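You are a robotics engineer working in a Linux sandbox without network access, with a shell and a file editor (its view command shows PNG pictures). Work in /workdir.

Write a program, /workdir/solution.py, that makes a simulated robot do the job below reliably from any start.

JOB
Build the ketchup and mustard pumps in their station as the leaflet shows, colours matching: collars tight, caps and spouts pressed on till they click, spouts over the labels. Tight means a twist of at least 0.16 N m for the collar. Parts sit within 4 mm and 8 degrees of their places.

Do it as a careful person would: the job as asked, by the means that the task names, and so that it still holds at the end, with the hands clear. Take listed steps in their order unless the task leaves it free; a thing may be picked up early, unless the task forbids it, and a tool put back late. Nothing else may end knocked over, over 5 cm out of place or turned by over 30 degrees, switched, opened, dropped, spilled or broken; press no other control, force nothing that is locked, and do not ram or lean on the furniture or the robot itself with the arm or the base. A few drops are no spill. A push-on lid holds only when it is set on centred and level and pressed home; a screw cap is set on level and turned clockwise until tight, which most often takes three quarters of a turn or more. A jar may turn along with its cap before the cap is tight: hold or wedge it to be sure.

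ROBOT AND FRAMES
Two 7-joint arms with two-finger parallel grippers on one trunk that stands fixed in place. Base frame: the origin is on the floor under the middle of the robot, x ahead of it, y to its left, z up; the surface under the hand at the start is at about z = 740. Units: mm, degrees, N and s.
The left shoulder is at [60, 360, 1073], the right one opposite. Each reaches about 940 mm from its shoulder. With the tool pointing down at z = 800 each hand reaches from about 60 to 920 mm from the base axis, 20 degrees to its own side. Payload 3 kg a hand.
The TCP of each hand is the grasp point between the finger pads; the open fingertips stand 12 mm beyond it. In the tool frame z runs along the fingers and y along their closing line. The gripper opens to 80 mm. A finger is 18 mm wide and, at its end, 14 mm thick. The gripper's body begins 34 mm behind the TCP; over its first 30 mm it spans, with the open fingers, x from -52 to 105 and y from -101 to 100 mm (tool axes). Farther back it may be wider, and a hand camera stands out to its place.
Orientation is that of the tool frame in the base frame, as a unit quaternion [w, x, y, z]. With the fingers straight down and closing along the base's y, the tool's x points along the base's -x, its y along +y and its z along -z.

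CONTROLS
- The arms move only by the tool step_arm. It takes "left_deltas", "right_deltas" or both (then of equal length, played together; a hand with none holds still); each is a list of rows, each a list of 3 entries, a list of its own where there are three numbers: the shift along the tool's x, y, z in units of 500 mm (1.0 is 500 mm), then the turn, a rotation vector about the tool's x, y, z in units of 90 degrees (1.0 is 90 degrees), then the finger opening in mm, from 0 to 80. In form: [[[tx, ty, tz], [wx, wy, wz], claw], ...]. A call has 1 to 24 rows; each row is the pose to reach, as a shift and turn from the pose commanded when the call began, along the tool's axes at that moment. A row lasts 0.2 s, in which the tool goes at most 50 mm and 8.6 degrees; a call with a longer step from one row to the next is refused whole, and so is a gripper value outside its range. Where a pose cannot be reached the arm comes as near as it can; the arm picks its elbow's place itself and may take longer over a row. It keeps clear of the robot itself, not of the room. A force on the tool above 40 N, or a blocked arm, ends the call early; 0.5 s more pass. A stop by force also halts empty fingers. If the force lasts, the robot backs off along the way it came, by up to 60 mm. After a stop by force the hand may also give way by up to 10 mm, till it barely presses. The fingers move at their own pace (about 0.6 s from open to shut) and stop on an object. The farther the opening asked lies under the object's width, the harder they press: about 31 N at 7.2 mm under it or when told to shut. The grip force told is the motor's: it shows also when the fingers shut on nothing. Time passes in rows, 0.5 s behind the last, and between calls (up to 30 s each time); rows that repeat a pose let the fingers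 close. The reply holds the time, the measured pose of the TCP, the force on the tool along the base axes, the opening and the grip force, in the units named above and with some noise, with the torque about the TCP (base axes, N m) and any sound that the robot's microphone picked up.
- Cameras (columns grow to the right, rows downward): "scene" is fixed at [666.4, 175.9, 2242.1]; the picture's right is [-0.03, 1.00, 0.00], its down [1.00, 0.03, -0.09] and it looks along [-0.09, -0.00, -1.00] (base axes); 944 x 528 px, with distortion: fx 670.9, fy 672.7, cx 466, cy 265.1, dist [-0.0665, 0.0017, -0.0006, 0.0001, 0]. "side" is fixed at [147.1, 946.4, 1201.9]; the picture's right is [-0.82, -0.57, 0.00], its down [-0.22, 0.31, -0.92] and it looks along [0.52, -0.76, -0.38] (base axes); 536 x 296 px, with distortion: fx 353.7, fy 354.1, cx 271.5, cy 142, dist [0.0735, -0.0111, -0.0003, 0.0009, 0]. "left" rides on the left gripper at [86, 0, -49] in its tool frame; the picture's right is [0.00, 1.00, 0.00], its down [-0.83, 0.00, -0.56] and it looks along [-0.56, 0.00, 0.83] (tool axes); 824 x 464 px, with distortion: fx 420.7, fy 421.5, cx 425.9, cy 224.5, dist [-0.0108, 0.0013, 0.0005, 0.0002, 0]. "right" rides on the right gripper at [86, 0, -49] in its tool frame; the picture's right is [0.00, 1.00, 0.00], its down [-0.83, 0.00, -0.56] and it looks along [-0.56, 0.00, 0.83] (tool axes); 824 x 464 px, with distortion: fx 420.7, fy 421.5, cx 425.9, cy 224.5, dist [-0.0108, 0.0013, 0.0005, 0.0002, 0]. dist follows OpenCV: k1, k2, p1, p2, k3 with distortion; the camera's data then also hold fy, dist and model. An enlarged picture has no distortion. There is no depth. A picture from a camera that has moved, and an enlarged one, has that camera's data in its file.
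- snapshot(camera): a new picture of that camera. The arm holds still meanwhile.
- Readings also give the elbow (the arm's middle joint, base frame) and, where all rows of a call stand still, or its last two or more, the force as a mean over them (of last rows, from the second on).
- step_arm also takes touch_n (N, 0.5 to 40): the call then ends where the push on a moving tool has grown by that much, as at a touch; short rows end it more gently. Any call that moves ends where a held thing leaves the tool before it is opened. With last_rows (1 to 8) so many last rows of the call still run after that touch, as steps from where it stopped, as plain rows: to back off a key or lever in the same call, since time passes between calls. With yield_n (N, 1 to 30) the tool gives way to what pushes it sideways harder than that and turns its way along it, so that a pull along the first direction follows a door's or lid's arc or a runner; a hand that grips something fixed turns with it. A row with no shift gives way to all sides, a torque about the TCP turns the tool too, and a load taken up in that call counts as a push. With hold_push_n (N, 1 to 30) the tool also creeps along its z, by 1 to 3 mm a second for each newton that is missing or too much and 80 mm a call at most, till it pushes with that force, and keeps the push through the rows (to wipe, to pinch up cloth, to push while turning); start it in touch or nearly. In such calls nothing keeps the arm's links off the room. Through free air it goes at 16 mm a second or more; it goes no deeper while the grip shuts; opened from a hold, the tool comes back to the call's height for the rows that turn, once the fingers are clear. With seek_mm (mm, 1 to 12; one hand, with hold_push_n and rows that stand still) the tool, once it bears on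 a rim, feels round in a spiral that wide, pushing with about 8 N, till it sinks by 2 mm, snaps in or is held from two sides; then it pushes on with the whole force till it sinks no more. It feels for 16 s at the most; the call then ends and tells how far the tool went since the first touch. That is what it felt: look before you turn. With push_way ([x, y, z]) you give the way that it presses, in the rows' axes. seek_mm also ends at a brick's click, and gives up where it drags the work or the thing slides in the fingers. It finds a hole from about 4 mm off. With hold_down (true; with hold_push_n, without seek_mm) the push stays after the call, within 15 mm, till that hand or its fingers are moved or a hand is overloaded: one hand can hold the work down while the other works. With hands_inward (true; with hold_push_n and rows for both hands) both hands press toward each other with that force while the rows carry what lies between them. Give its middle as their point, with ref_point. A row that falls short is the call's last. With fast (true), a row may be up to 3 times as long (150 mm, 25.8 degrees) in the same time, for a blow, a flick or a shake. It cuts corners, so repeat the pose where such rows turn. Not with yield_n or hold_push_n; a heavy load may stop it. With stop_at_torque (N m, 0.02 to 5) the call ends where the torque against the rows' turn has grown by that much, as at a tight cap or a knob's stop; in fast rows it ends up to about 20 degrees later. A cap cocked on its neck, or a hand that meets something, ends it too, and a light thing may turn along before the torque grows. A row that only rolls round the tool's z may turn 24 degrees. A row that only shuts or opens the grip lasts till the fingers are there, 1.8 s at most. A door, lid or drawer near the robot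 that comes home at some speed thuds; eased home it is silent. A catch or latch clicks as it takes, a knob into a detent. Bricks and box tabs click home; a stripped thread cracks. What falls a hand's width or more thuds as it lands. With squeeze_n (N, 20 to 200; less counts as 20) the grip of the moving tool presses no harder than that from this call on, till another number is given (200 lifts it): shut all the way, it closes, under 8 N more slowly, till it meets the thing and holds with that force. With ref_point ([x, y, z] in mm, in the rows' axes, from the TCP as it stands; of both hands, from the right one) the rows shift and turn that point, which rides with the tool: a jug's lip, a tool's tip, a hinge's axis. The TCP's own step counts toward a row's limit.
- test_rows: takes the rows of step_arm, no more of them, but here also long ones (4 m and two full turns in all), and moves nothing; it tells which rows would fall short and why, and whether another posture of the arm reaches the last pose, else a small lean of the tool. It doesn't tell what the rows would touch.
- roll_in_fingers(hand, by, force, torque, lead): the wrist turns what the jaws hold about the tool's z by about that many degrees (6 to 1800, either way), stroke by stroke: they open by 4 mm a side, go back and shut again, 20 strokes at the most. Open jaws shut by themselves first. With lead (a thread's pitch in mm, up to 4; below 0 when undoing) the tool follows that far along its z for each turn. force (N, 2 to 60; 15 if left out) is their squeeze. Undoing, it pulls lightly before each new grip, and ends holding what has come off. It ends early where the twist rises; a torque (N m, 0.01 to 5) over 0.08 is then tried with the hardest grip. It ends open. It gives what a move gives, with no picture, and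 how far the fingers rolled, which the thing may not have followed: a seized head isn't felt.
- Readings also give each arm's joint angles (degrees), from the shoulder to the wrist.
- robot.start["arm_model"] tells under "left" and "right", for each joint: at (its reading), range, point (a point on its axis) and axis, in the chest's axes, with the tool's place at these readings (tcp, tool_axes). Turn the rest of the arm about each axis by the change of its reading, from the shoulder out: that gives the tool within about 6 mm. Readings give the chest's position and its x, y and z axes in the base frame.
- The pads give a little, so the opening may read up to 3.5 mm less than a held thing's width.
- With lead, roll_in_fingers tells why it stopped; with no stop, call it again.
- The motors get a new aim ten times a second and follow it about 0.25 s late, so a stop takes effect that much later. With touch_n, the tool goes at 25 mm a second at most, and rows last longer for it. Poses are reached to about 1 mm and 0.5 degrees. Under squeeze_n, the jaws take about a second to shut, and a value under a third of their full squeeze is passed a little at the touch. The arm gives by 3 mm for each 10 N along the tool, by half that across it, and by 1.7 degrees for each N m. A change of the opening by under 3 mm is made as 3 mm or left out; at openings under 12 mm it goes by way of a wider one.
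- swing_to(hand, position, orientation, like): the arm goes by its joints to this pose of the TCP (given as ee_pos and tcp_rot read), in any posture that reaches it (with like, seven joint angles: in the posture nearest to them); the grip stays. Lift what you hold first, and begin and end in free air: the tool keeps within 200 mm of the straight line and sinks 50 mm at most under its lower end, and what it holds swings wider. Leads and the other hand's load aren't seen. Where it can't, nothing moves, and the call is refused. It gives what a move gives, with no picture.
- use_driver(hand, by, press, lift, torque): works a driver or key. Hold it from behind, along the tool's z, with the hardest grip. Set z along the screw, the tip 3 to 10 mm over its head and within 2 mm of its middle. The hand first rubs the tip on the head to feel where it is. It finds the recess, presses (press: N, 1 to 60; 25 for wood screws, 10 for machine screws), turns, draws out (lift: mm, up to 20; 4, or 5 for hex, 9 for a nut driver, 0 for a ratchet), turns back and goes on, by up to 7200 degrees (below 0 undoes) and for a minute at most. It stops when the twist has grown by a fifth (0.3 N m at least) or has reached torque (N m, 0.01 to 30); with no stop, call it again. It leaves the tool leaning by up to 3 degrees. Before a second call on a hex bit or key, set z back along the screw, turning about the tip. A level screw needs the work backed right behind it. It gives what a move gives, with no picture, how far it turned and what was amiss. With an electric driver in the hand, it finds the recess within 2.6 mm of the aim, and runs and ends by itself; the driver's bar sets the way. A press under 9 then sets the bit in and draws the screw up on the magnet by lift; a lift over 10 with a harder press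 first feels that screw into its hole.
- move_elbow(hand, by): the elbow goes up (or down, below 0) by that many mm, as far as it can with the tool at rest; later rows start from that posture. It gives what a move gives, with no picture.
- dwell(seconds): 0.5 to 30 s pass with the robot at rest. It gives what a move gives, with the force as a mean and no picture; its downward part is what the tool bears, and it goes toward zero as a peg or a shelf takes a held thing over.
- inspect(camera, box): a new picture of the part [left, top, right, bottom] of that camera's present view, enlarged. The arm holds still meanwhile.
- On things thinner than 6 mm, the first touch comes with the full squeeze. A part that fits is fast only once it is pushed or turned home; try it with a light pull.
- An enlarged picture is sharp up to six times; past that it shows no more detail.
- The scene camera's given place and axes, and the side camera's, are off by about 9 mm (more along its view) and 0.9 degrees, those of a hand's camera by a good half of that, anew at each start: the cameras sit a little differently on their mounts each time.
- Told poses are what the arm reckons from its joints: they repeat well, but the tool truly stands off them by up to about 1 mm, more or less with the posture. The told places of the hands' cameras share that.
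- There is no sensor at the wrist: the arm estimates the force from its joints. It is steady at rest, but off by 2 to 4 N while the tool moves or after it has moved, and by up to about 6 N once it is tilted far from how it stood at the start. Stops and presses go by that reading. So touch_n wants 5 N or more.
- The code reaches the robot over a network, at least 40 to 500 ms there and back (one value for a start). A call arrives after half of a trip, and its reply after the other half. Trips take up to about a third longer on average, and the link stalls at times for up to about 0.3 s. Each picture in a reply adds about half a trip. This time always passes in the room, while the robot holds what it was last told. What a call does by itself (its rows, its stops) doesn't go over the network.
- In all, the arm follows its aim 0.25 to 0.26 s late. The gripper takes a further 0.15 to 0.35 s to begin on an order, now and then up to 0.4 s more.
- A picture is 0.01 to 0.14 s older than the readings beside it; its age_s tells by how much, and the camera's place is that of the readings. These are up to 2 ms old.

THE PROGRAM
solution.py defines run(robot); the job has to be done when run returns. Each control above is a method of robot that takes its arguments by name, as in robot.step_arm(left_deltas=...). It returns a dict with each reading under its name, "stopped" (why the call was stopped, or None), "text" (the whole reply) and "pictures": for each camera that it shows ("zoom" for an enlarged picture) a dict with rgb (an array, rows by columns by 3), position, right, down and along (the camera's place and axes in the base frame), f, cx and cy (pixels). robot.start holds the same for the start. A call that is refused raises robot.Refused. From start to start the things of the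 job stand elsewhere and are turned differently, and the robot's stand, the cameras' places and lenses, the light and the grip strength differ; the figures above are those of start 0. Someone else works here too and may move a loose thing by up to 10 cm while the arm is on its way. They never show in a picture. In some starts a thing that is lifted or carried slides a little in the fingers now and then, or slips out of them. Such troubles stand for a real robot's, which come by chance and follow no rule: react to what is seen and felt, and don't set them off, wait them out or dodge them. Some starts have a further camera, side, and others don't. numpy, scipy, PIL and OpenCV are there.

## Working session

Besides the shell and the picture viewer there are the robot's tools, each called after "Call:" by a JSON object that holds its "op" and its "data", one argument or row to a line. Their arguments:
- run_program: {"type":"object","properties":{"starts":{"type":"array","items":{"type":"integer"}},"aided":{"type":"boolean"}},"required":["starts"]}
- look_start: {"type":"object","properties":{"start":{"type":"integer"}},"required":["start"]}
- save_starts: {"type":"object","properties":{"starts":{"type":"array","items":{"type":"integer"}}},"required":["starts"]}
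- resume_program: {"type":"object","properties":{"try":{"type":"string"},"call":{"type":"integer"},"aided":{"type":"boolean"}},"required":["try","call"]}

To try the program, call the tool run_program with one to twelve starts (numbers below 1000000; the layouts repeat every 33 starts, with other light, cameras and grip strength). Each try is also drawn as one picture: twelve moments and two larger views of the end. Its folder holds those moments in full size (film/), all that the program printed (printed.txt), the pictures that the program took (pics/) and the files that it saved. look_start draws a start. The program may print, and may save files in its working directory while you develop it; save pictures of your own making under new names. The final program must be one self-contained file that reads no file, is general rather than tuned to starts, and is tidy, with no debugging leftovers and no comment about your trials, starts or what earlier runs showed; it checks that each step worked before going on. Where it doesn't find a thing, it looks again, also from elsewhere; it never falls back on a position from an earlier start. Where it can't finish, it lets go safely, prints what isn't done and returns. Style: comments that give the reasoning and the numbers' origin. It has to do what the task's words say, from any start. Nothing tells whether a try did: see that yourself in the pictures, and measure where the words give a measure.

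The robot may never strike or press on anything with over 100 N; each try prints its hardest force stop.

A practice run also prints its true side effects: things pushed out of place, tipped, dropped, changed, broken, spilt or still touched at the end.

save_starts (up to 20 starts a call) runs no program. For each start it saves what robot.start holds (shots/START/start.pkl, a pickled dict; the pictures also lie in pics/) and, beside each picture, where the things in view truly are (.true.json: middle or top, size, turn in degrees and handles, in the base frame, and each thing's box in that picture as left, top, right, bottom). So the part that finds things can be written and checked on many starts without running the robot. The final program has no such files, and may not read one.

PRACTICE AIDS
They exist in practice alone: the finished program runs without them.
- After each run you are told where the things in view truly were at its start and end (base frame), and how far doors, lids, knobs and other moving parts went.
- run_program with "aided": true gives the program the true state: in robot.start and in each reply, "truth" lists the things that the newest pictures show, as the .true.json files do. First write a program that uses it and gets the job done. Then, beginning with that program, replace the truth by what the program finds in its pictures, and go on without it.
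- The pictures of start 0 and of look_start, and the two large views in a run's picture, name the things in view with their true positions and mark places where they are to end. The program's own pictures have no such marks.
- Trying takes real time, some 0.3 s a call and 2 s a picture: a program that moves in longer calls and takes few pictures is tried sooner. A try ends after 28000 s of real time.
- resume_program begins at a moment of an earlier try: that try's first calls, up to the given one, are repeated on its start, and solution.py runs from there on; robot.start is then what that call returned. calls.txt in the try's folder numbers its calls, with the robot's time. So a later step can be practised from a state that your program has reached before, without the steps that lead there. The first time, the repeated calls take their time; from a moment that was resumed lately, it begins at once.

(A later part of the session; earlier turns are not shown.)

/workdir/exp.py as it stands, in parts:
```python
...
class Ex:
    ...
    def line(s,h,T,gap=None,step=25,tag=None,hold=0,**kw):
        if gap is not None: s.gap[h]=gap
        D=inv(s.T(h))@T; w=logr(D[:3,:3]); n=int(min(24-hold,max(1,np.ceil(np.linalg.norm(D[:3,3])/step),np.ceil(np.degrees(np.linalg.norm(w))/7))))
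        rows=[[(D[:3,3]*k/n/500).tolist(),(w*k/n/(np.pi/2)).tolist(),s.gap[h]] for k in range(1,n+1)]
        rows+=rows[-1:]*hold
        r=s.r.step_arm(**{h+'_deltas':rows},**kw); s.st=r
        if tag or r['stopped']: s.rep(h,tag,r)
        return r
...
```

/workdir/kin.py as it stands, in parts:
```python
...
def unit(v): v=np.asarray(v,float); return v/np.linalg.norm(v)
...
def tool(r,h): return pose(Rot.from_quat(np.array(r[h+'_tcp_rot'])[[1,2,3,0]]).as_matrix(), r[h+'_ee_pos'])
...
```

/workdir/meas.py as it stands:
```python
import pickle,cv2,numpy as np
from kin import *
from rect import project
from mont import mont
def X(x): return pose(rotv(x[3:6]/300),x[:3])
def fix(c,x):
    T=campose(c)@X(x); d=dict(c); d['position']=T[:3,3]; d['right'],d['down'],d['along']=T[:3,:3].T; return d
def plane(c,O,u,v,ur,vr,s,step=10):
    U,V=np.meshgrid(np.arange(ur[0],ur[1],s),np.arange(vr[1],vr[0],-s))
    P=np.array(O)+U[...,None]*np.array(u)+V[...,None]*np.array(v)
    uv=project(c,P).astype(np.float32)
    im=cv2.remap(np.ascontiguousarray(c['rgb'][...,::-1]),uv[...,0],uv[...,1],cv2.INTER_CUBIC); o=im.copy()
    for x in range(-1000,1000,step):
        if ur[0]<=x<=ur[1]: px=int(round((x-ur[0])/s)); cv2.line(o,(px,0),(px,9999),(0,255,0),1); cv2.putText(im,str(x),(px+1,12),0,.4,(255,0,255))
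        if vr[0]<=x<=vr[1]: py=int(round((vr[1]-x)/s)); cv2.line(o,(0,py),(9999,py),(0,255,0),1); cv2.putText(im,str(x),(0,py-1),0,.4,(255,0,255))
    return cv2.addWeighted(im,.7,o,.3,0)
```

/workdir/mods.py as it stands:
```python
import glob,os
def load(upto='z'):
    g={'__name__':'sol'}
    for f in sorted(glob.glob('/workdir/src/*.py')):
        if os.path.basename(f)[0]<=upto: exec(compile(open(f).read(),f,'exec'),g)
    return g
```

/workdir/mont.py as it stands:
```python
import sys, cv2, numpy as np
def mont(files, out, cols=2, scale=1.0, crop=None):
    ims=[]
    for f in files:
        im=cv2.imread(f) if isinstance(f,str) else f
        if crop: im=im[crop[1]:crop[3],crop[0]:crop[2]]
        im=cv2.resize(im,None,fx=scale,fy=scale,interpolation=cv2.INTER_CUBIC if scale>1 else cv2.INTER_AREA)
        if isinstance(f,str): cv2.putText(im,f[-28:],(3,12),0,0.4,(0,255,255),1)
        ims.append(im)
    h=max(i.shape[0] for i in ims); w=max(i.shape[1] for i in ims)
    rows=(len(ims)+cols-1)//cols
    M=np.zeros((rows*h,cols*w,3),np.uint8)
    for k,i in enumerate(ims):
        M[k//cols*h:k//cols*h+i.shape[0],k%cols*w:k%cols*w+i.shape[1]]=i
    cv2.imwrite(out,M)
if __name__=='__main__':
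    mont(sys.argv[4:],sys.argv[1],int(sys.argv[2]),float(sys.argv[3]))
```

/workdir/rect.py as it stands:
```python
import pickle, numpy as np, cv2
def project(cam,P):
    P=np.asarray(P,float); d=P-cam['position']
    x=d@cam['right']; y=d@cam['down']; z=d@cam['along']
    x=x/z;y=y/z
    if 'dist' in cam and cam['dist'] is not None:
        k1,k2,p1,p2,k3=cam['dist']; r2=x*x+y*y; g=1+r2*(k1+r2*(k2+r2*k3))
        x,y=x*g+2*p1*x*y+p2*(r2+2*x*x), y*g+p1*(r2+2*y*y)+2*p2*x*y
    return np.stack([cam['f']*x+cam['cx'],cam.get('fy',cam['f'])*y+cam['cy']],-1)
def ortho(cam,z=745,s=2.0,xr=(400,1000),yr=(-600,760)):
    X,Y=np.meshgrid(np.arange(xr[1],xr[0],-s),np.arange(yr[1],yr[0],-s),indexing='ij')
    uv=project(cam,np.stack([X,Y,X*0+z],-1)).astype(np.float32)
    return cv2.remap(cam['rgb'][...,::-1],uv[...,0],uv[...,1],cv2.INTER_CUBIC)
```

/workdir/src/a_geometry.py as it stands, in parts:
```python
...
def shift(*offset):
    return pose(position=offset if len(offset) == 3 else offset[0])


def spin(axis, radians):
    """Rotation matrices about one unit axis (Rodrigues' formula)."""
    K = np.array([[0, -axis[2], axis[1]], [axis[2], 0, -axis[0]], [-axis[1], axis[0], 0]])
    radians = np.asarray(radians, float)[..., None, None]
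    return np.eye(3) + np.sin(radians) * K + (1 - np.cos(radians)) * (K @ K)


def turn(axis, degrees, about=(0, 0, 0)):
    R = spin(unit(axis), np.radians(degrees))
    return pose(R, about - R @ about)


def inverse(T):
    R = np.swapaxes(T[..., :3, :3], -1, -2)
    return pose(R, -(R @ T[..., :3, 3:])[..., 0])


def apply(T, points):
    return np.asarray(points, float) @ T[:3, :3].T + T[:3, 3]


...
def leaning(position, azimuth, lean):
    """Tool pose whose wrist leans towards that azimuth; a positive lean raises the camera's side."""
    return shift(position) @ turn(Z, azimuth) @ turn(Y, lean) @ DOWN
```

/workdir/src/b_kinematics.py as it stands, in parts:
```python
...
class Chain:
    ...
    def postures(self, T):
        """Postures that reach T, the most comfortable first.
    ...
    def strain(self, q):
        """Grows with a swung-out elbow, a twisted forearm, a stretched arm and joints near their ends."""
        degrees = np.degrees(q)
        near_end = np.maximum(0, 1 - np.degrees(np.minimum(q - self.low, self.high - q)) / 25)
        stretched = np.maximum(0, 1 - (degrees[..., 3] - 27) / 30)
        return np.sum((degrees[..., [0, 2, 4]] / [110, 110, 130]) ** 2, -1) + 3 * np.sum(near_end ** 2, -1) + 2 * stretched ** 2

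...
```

View /workdir/tmp/m1.png

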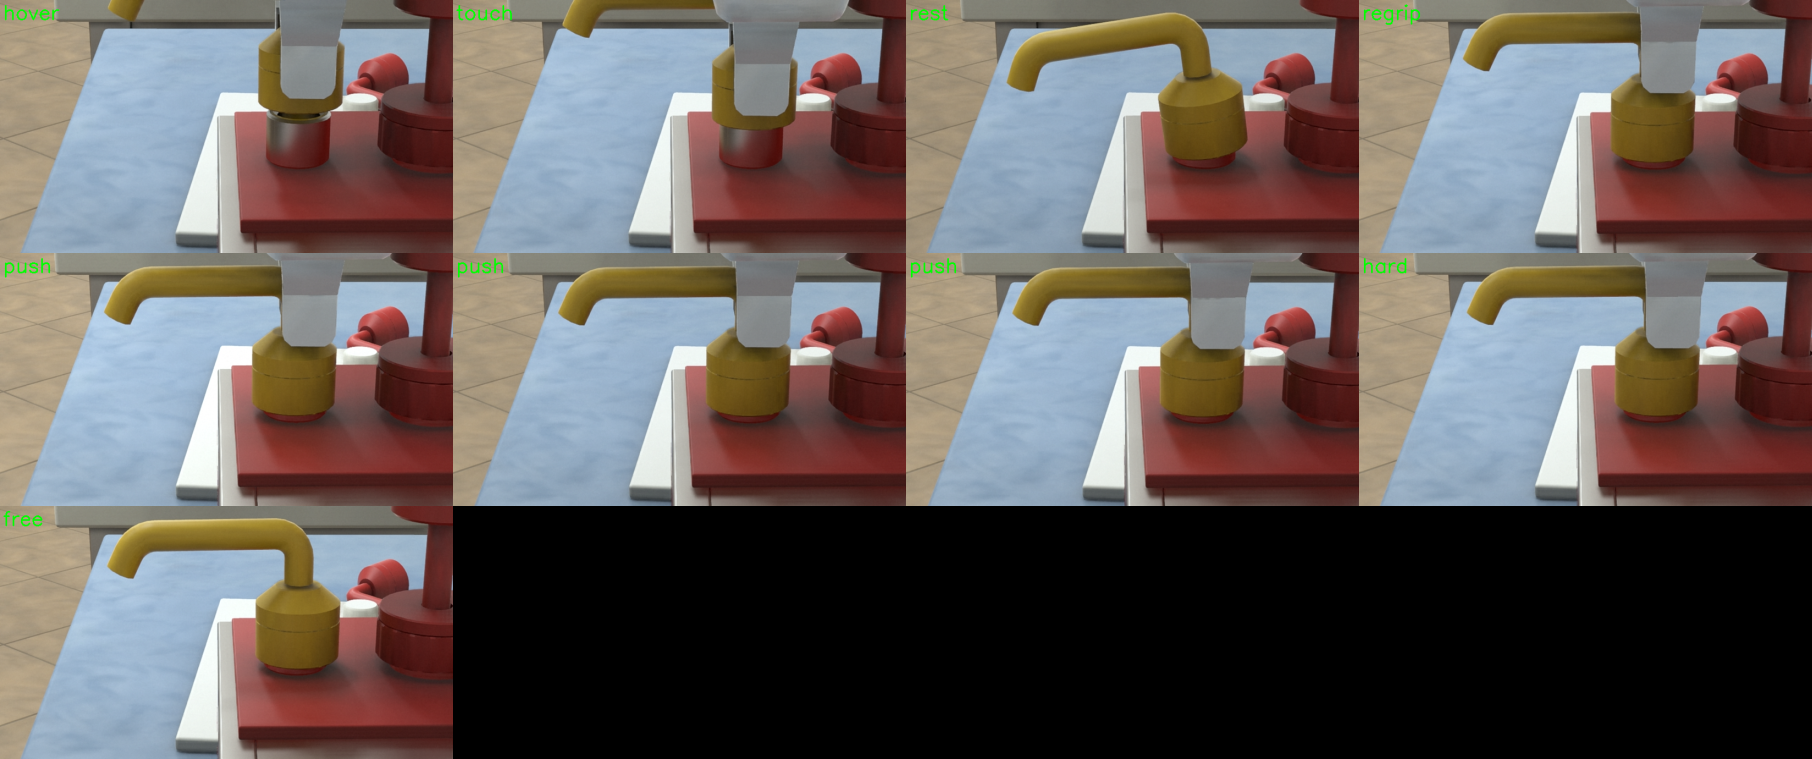

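```bash
cd /workdir
cat runs/005_start0/solution.py; python - <<'E'
import pickle,cv2
from mont import mont
L=pickle.load(open('runs/005_start0/log.pkl','rb')); print([(t,h) for t,h,r,s in L])
L=pickle.load(open('runs/021_start3/log.pkl','rb')); print([(t,h) for t,h,r,s in L])
E
```

```text
import sys,time; sys.path.insert(0,'/workdir')
from kin import *
from rect import project
def run(robot):
    log=[]; K={h:Kin(robot.start,h) for h in('left','right')}; last=[robot.start]
    def go(h,T):
        q=np.radians(last[0][h+'_joint angles'])
        best=None
        for seed in (q,K[h].q0,K[h].q0+[0,0,0,0,0,0,1.5],K[h].q0-[0,0,0,0,0,0,2]):
            qq,e=K[h].ik(T,seed)
            if e<2: best=qq;break
        if best is None: print('no ik',h,T[:3,3]); return False
        try:
            t=time.time(); r=robot.swing_to(hand=h,position=[float(x) for x in T[:3,3]],orientation=quat(T[:3,:3]),like=[float(x) for x in np.degrees(best)]); last[0]=r
            F=K[h].fk(np.radians(r[h+'_joint angles']))[0]
            print(h,r['time'],'%.1f'%(time.time()-t),np.round(np.degrees(best)),np.round(r[h+'_joint angles']-np.degrees(best)),np.round(r[h+'_ee_pos']-T[:3,3],1),np.round(F[:3,3]-r[h+'_ee_pos'],1),r['stopped'])
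            return True
        except robot.Refused as e: print('refused',e,np.round(np.degrees(best))); return False
    def snap(h,tag):
        t=time.time(); r=robot.snapshot(camera=h); log.append((tag,h,r,last[0])); return r['pictures'][h]
    for h,s in(('left',1),('right',-1)): go(h,pose(DOWN,[330,s*420,1120]))
    log.append(('scene','scene',robot.snapshot(camera='scene'),last[0]))
    for h,s in(('left',1),('right',-1)):
        y0=50+s*60
        for p,tilt,roll in [([620,y0,1060],10,0),([700,y0,1100],30,0),([700,y0,1100],45,50),([700,y0,1100],45,-50),([750,y0+s*150,1100],20,-s*40),([750,y0-s*150,1100],20,s*40),
             ([650,y0,1040],-20,0),([650,y0,1040],0,90),([650,y0,1040],0,-90),([600,y0,1040],0,170),([650,y0+s*250,1040],-20,0)]:
            if go(h,pose(Ry(-tilt)@Rz(roll)@DOWN,p)): snap(h,'cal')
        go(h,pose(DOWN,[330,s*420,1120]))
    # the right hand as the left camera sees it
    if robot.start['left_ee_pos'][0]==472.6:
      for roll in (0,90,-90,45):
        go('right',pose(Rz(roll)@DOWN,[560,-130,1000]))
        if go('left',look([560,-130,1080],90,12,420)): snap('left','hand')
    pickle.dump(log,open('log.pkl','wb'))
[('scene', 'scene'), ('cal', 'left'), ('cal', 'left'), ('cal', 'left'), ('cal', 'left'), ('cal', 'left'), ('cal', 'left'), ('cal', 'left'), ('cal', 'left'), ('cal', 'left'), ('cal', 'left'), ('cal', 'left'), ('cal', 'right'), ('cal', 'right'), ('cal', 'right'), ('cal', 'right'), ('cal', 'right'), ('cal', 'right'), ('cal', 'right'), ('cal', 'right'), ('cal', 'right'), ('cal', 'right'), ('hand', 'left'), ('hand', 'left'), ('hand', 'left'), ('hand', 'left')]
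[('pre', 'right'), ('held', 'right'), ('B', 'left'), ('A', 'right'), ('B', 'left'), ('B', 'left'), ('A', 'right'), ('A', 'right'), ('B', 'left')]
```

```bash
cd /workdir; cat > src/c_solids.py <<'E'
# ----------------------------------------------------------------------------------------------
# Solids. Every shape is a few convex pieces; a piece is a stack of rings of corner points.
# ----------------------------------------------------------------------------------------------


def circle(centre, axis, radius, count=32):
    axis = unit(axis)
    u = unit(np.cross(Y if abs(axis[0]) > 0.9 else X, axis))
    return centre + radius * spin(axis, np.arange(count) * 2 * np.pi / count) @ u


def lathe(*profile, at=(0, 0)):
    """A round piece along z, from pairs of height and radius."""
    return np.array([circle(np.array([*at, z]), Z, radius) for z, radius in profile])


def slab(*profile):
    """A four-sided piece along z, from triples of height, x range and y range."""
    return np.array([[[x[0], y[0], z], [x[1], y[0], z], [x[1], y[1], z], [x[0], y[1], z]] for z, x, y in profile], float)


def box(x, y, z):
    return slab((z[0], x, y), (z[1], x, y))


def pipe(path, radius):
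    """The pieces of a tube along a line of points."""
    path = np.array(path, float)
    ways = unit(np.diff(path, axis=0))
    rings = [circle(p, way, radius, 16) for p, way in zip(path, [ways[0], *(ways[:-1] + ways[1:]), ways[-1]])]
    return [np.array(pair) for pair in zip(rings, rings[1:])]


def bounding_planes(piece):
    """Sixteen planes round the piece and one at each end, as rows of normal and offset."""
    axis = unit(np.cross(piece[0, 1] - piece[0, 0], piece[0, 2] - piece[0, 1]))
    axis = axis * np.sign(axis @ (piece[-1].mean(0) - piece[0].mean(0)))
    outward = spin(axis, np.arange(16) * np.pi / 8) @ unit(piece[0, 1] - piece[0, 0])
    first, last = (piece[0] @ outward.T).max(0), (piece[-1] @ outward.T).max(0)
    length = axis @ (piece[-1].mean(0) - piece[0].mean(0))
    taper = (last - first) / length * (len(piece) == 2)
    normals = np.vstack([unit(outward - taper[:, None] * axis), axis, -axis])
    return np.c_[normals, -(piece.reshape(-1, 3) @ normals.T).max(0)]


def evenly(line, spacing):
    """Points along a line of points, no farther apart than the spacing."""
    way = np.r_[0, np.cumsum(np.linalg.norm(np.diff(line, axis=0), axis=1))]
    steps = np.linspace(0, way[-1], int(np.ceil(way[-1] / spacing)) + 1)
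    return np.stack([np.interp(steps, way, column) for column in line.T], 1)


class Solid:
    def __init__(self, *pieces, planes=None):
        self.pieces = pieces
        self.planes = np.array([bounding_planes(p) for p in pieces]).reshape(-1, 18, 4) if planes is None else planes
        self.low = np.array([p.min((0, 1)) for p in pieces]).reshape(-1, 3)
        self.high = np.array([p.max((0, 1)) for p in pieces]).reshape(-1, 3)

    def at(self, T):
        return Solid(*(apply(T, p) for p in self.pieces), planes=self.planes @ inverse(T))

    def __add__(self, other):
        return Solid(*self.pieces, *other.pieces, planes=np.concatenate([self.planes, other.planes]))

    def skin(self, spacing):
        """Points all over the surface."""
        points = []
        for piece in self.pieces:
            ends = piece[[0, -1]].mean(1, keepdims=True) + 0 * piece[:1]
            rings = np.concatenate([ends[:1], piece, ends[1:]])
            for a, b in zip(rings, rings[1:]):
                for t in np.linspace(0, 1, int(np.linalg.norm(b - a, axis=1).max() / spacing) + 2):
                    ring = a + t * (b - a)
                    edges = zip(ring, np.roll(ring, 1, 0)) if len(ring) == 4 else [[*ring, ring[0]]]
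                    points += [evenly(np.array(edge), spacing) for edge in edges]
        points = np.vstack(points)
        # Where points crowd, the outermost one of each small cell is enough.
        points = points[np.argsort(-np.linalg.norm(points - points.mean(0), axis=1))]
        return points[np.unique(np.round(points / (0.7 * spacing)), axis=0, return_index=True)[1]]

    def near(self, low, high):
        return self.planes[(self.low < high).all(1) & (self.high > low).all(1)]

    def distances(self, points, reach=12):
        """How far each point lies outside the solid (below 0: inside), up to `reach`."""
        planes = self.near(points.min(0) - reach, points.max(0) + reach)
        if not len(planes):
            return np.full(len(points), float(reach))
        return np.minimum((planes[..., :3] @ points.T + planes[..., 3:]).max(1).min(0), reach)

    def hides(self, eye, points, slack=0.0):
        """Whether the line of sight to each point passes through a piece that is grown by `slack`."""
        planes = self.near(np.minimum(points.min(0), eye) - slack, np.maximum(points.max(0), eye) + slack)
        start = (planes[..., :3] @ eye + planes[..., 3] - slack)[..., None]
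        rate = planes[..., :3] @ (points - eye).T + 1e-9
        crossing = -start / rate
        enters, leaves = np.where(rate < 0, crossing, 0).max(1), np.where(rate > 0, crossing, 1).min(1)
        return (np.maximum(enters, 0) < np.minimum(leaves, 1)).any(0)


def fingers(opening):
    """The task gives the fingertips; behind the pads the pictures show the fingers flaring outward."""
    inner = opening / 2
    tip = box((-9, 9), (inner, inner + 14), (-7, 12))
    root = slab((-35, (-11, 11), (inner, inner + 27)), (-22, (-11, 11), (inner, inner + 27)))
    flare = slab((-22, (-11, 11), (inner, inner + 26)), (-7, (-9.5, 9.5), (inner, inner + 15)))
    return Solid(*(piece * [1, side, 1] for piece in (tip, root, flare) for side in (1, -1)))


# The hand behind the fingers, as the other hand's camera shows it: palm, plug box, camera, its stalk, flange.
HAND = Solid(slab((-100, (-31, 31), (-102, 102)), (-34, (-19, 19), (-102, 102))),
             box((-53, -20), (-18, 18), (-74, -38)),
             apply(shift(93, 0, -59) @ turn(Y, -34), box((-14, 14), (-14, 14), (-14, 14))),
             *pipe([(25, 0, -92), (90, 0, -62)], 6),
             lathe((-160, 46), (-100, 46)))
E
cat > chk_hand.py <<'E'
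import pickle,cv2,mods,numpy as np
globals().update({k:v for k,v in mods.load('c').items() if not k.startswith('__')})
from kin import tool
from rect import project
from meas import fix
from mont import mont
cal=pickle.load(open('tmp/cal.pkl','rb')); ims=[]
L=[(e,0,'right') for e in pickle.load(open('runs/005_start0/log.pkl','rb')) if e[0]=='hand']+[(e,3,'right') for e in pickle.load(open('runs/021_start3/log.pkl','rb')) if e[0]=='B'][:2]
for (t,h,r,st),s,o in L:
    c=fix(r['pictures'][h],cal[s,h]); im=c['rgb'][...,::-1].copy()
    im=cv2.resize(im,None,fx=2,fy=2,interpolation=cv2.INTER_CUBIC)
    for p in (HAND+fingers(st[o+'_finger_gap'])).at(tool(st,o)).pieces:
        cv2.polylines(im,[(cv2.convexHull((project(c,p.reshape(-1,3))*2+.5).astype(np.float32))*16).astype(np.int32)],True,(0,255,0),1,cv2.LINE_AA,4)
    u=(project(c,apply(tool(st,o),[0,0,-90]))*2).astype(int); u=np.clip(u,[330,300],[1648-330,928-300]); ims.append(im[u[1]-300:u[1]+300,u[0]-330:u[0]+330])
mont(ims,'tmp/m1.png',3,.9); print(len(HAND.skin(12)),len(fingers(30).skin(5)))
E
python chk_hand.py
```

```text
838 626
```

View /workdir/tmp/m1.png

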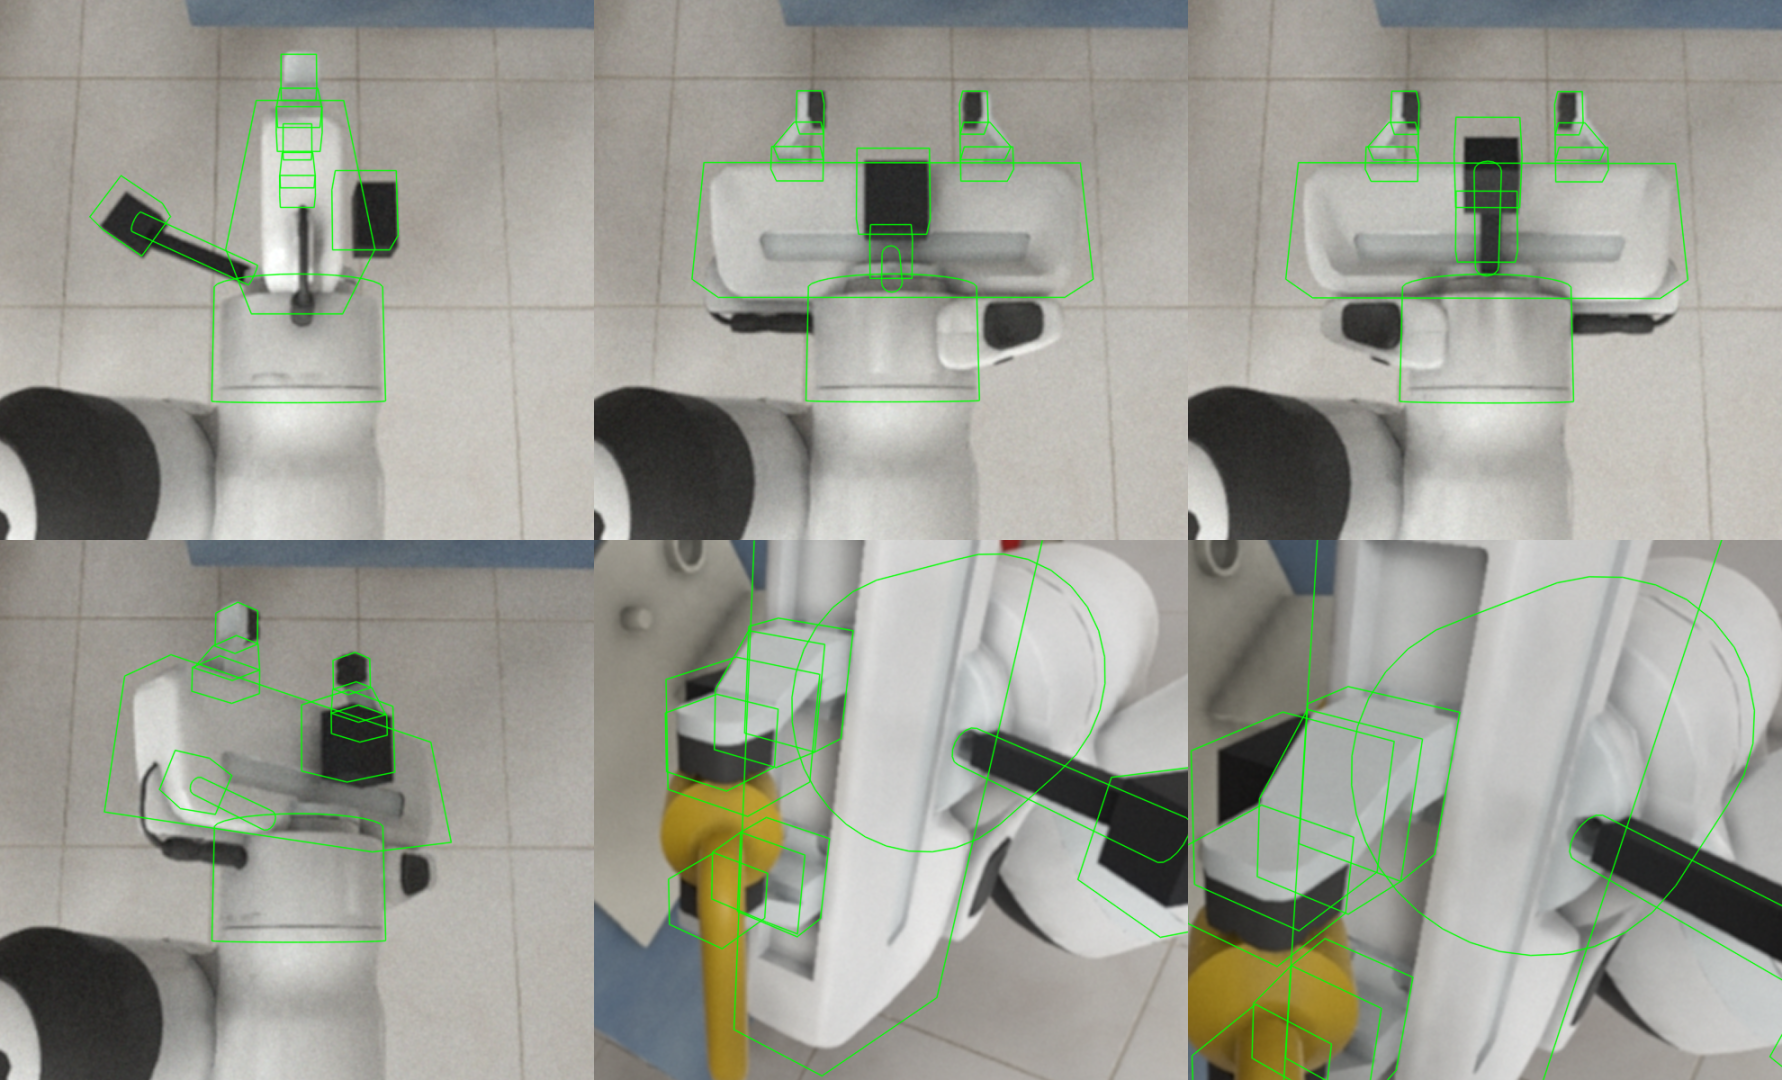

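```bash
cd /workdir; python - <<'E'
s=open('src/c_solids.py').read()
a=s.index("# The hand behind the fingers")
s=s[:a]+'''# The hand behind the fingers, as the other hand's camera shows it: palm, plug box, camera, its stalk,
# flange, and the knob and cable beside the flange.
HAND = Solid(slab((-100, (-31, 31), (-102, 102)), (-34, (-19, 19), (-102, 102))),
             box((-53, -20), (-18, 18), (-78, -38)),
             apply(shift(93, 0, -60) @ turn(Y, -34), box((-14, 14), (-14, 14), (-14, 14))),
             *pipe([(25, 0, -92), (90, 0, -62)], 6),
             lathe((-160, 46), (-100, 46)),
             box((-22, 22), (-92, 92), (-138, -100)))
'''
open('src/c_solids.py','w').write(s)
E
cat > dev.py <<'E'
"""Development only: records every call with its reply, and replays such a record."""
import pickle,sys,cv2,time,traceback,numpy as np,os
def pack(r):
    r=dict(r)
    if 'pictures' in r: r['pictures']={k:dict(p,rgb=cv2.imencode('.png',p['rgb'],[cv2.IMWRITE_PNG_COMPRESSION,1])[1]) for k,p in r['pictures'].items()}
    return r
def unpack(r):
    r=dict(r)
    if 'pictures' in r: r['pictures']={k:dict(p,rgb=cv2.imdecode(p['rgb'],1)) for k,p in r['pictures'].items()}
    return r
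NOW=[0,0.0]
class Recorder:
    def __init__(s,robot):
        s.robot=robot; s.start=robot.start; s.Refused=robot.Refused; s.f=open('rec.pkl','wb'); pickle.dump(('start',{},pack(s.start)),s.f)
    def __getattr__(s,name):
        def call(**kw):
            try: r=getattr(s.robot,name)(**kw)
            except s.Refused as e:
                pickle.dump((name,kw,str(e)),s.f); s.f.flush(); NOW[0]+=1; raise
            pickle.dump((name,kw,pack(r)),s.f); s.f.flush(); NOW[0]+=1; NOW[1]=r.get('time',NOW[1]); return r
        return call
def records(folder):
    out=[]
    with open(folder+'/rec.pkl','rb') as f:
        while True:
            try: out.append(pickle.load(f))
            except (EOFError,pickle.UnpicklingError): return out
class End(BaseException): pass
class Replay:
    class Refused(Exception): pass
    def __init__(s,folder,upto=10**9): s.rec=records(folder); s.start=unpack(s.rec[0][2]); s.k=0; s.upto=upto; NOW[:]=0,0.0
    def __getattr__(s,name):
        def call(**kw):
            s.k+=1
            if s.k>=min(len(s.rec),s.upto): raise End('end of record')
            n,k,r=s.rec[s.k]; NOW[0]=s.k
            if n!=name: raise End(f'diverged at {s.k}: {name} instead of {n}')
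            if isinstance(r,str): raise s.Refused(r)
            NOW[1]=r.get('time',NOW[1]); return unpack(r)
        return call
def run(main,robot,g):
    f=open('log.txt','w',buffering=1); real=print; t0=time.time(); cv2.setNumThreads(1)
    def log(*a,**k): real(f'[{NOW[0]} {NOW[1]:.0f}s]',*a,file=f)
    def both(*a,**k): log('PRINT',*a); real(*a)
    np.set_printoptions(precision=1,suppress=True,linewidth=170); g['log']=log; g['print']=both
    try: main(Recorder(robot))
    except BaseException: log(traceback.format_exc()); raise
    finally:
        import resource; log('real %.0f s, cpu %.0f s, rss %d MB'%(time.time()-t0,time.process_time(),resource.getrusage(0).ru_maxrss/1024))
E
cat > solution.py <<'E'
import sys; sys.path.insert(0,'/workdir')
import mods,dev
globals().update({k:v for k,v in mods.load('c').items() if not k.startswith('__')})
VIEWS=[(650,110,1040,90,0,0),(480,450,1030,0,0,0),(500,140,1030,0,0,0),(690,110,1100,0,-45,-50),(690,110,1100,0,-30,0),(690,110,1100,0,-45,50),(740,260,1100,0,-20,40),(650,450,1040,-90,0,0),
 (780,450,1030,-180,30,0),(780,130,1030,-180,30,0),(520,130,1030,-180,30,0),(520,450,1030,-180,30,0)]
def main(robot):
    C={h:Chain(robot.start,h) for h in('left','right')}; now=[robot.start]
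    def go(h,T):
        Q=C[h].postures(T); q0=np.radians(now[0][h+'_joint angles'])
        Q=Q[np.argsort(C[h].strain(Q)+0.1*np.sum((Q-q0)**2,1))]
        for q in Q[:12:4]:
            try: now[0]=robot.swing_to(hand=h,position=T[:3,3].tolist(),orientation=Rotation.from_matrix(T[:3,:3]).as_quat()[[3,0,1,2]].tolist(),like=np.degrees(q).tolist()); return True
            except robot.Refused as e: log('refused',h,T[:3,3],np.degrees(q0),np.degrees(q))
        log('failed',h,T[:3,3],len(Q))
    for h,s in(('left',1),('right',-1)): go(h,leaning([330,s*420,1120],0,0))
    robot.snapshot(camera='scene')
    for h,s in(('left',1),('right',-1)):
        for x,y,z,az,lean,roll in VIEWS:
            if go(h,leaning([x,s*y+25,z],s*az,lean)@turn(Z,s*roll)): robot.snapshot(camera=h)
        go(h,leaning([330,s*420,1120],0,0))
def run(robot): dev.run(main,robot,globals())
E
python - <<'E'
import pickle,mods,numpy as np
globals().update(mods.load('c')); exec(open('/workdir/solution.py').read().split('\n',3)[3].split('def main')[0])
np.set_printoptions(precision=0,suppress=True)
st=pickle.load(open('/workdir/shots/0/start.pkl','rb'))
for h,s in(('left',1),('right',-1)):
    c=Chain(st,h)
    for x,y,z,az,lean,roll in VIEWS:
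        Q=c.postures(leaning([x,s*y+25,z],s*az,lean)@turn(Z,s*roll)); print(h,len(Q),np.degrees(Q[0]) if len(Q) else '')
import glob
print([ (np.round(d['chest position']).tolist(),round(np.degrees(d['chest axes'][0][1]),1)) for d in (pickle.load(open(f'/workdir/shots/{s}/start.pkl','rb')) for s in range(0,33,3))])
E
```

```text
left 22 [ 61.  22. -45. 102.  17.  64. 100.]
left 48 [-10. -16.  -5. 143.  -2.  53. -14.]
left 46 [ 10.  -9.  13. 135.   3.  54.  22.]
left 56 [ 75.  12. -58. 122. -28.  10.  97.]
left 43 [  8.   8.  13. 113. -23.  32.  37.]
left 62 [ 16.   7.   2. 119. -51.  16.  13.]
left 32 [ 10.  13.  -3. 104.  -2.  44. -32.]
left 38 [ -11.   11.    0.  109.   -0.   60. -101.]
left 20 [ -32.   24.   24.  105.   -9.   23. -185.]
left 34 [  15.   26.    2.   99.  -19.   28. -149.]
left 38 [  10.  -13.   14.  149.  -28.   18. -131.]
left 23 [  20.  -22.  -39.  156.  -17.   14. -185.]
right 19 [ 69.  29. -53.  96.  25.  67. 100.]
right 49 [ -6. -18.  -3. 145.  -1.  54.  -8.]
right 43 [ 15.  -5.  14. 131.   1.  54.  28.]
right 46 [ 78.  17. -58. 118. -22.  13.  97.]
right 41 [ 13.  12.  13. 108. -26.  35.  43.]
right 59 [  8.  10.  15. 114. -56.  22.  19.]
right 31 [ 12.  14.  -1. 102.  -5.  45. -26.]
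right 39 [  6.  10. -13. 111.   2.  59. -98.]
right 23 [ -15.   21.   11.  107.   -2.   22. -185.]
right 32 [  17.   29.    4.   94.  -23.   31. -143.]
right 39 [  14.   -9.   15.  144.  -33.   22. -122.]
right 23 [   9.  -21.  -20.  158.   -7.   12. -185.]
[([-0.0, 0.0, 1073.0], np.float64(-0.0)), ([-0.0, -0.0, 1073.0], np.float64(0.0)), ([0.0, -0.0, 1073.0], np.float64(0.0)), ([-0.0, -0.0, 1073.0], np.float64(-0.0)), ([0.0, -0.0, 1073.0], np.float64(-0.0)), ([-0.0, 0.0, 1073.0], np.float64(-0.0)), ([0.0, -0.0, 1073.0], np.float64(-0.0)), ([-0.0, -0.0, 1073.0], np.float64(-0.0)), ([-0.0, 0.0, 1073.0], np.float64(0.0)), ([-0.0, -0.0, 1073.0], np.float64(-0.0)), ([-0.0, 0.0, 1073.0], np.float64(-0.0))]
```

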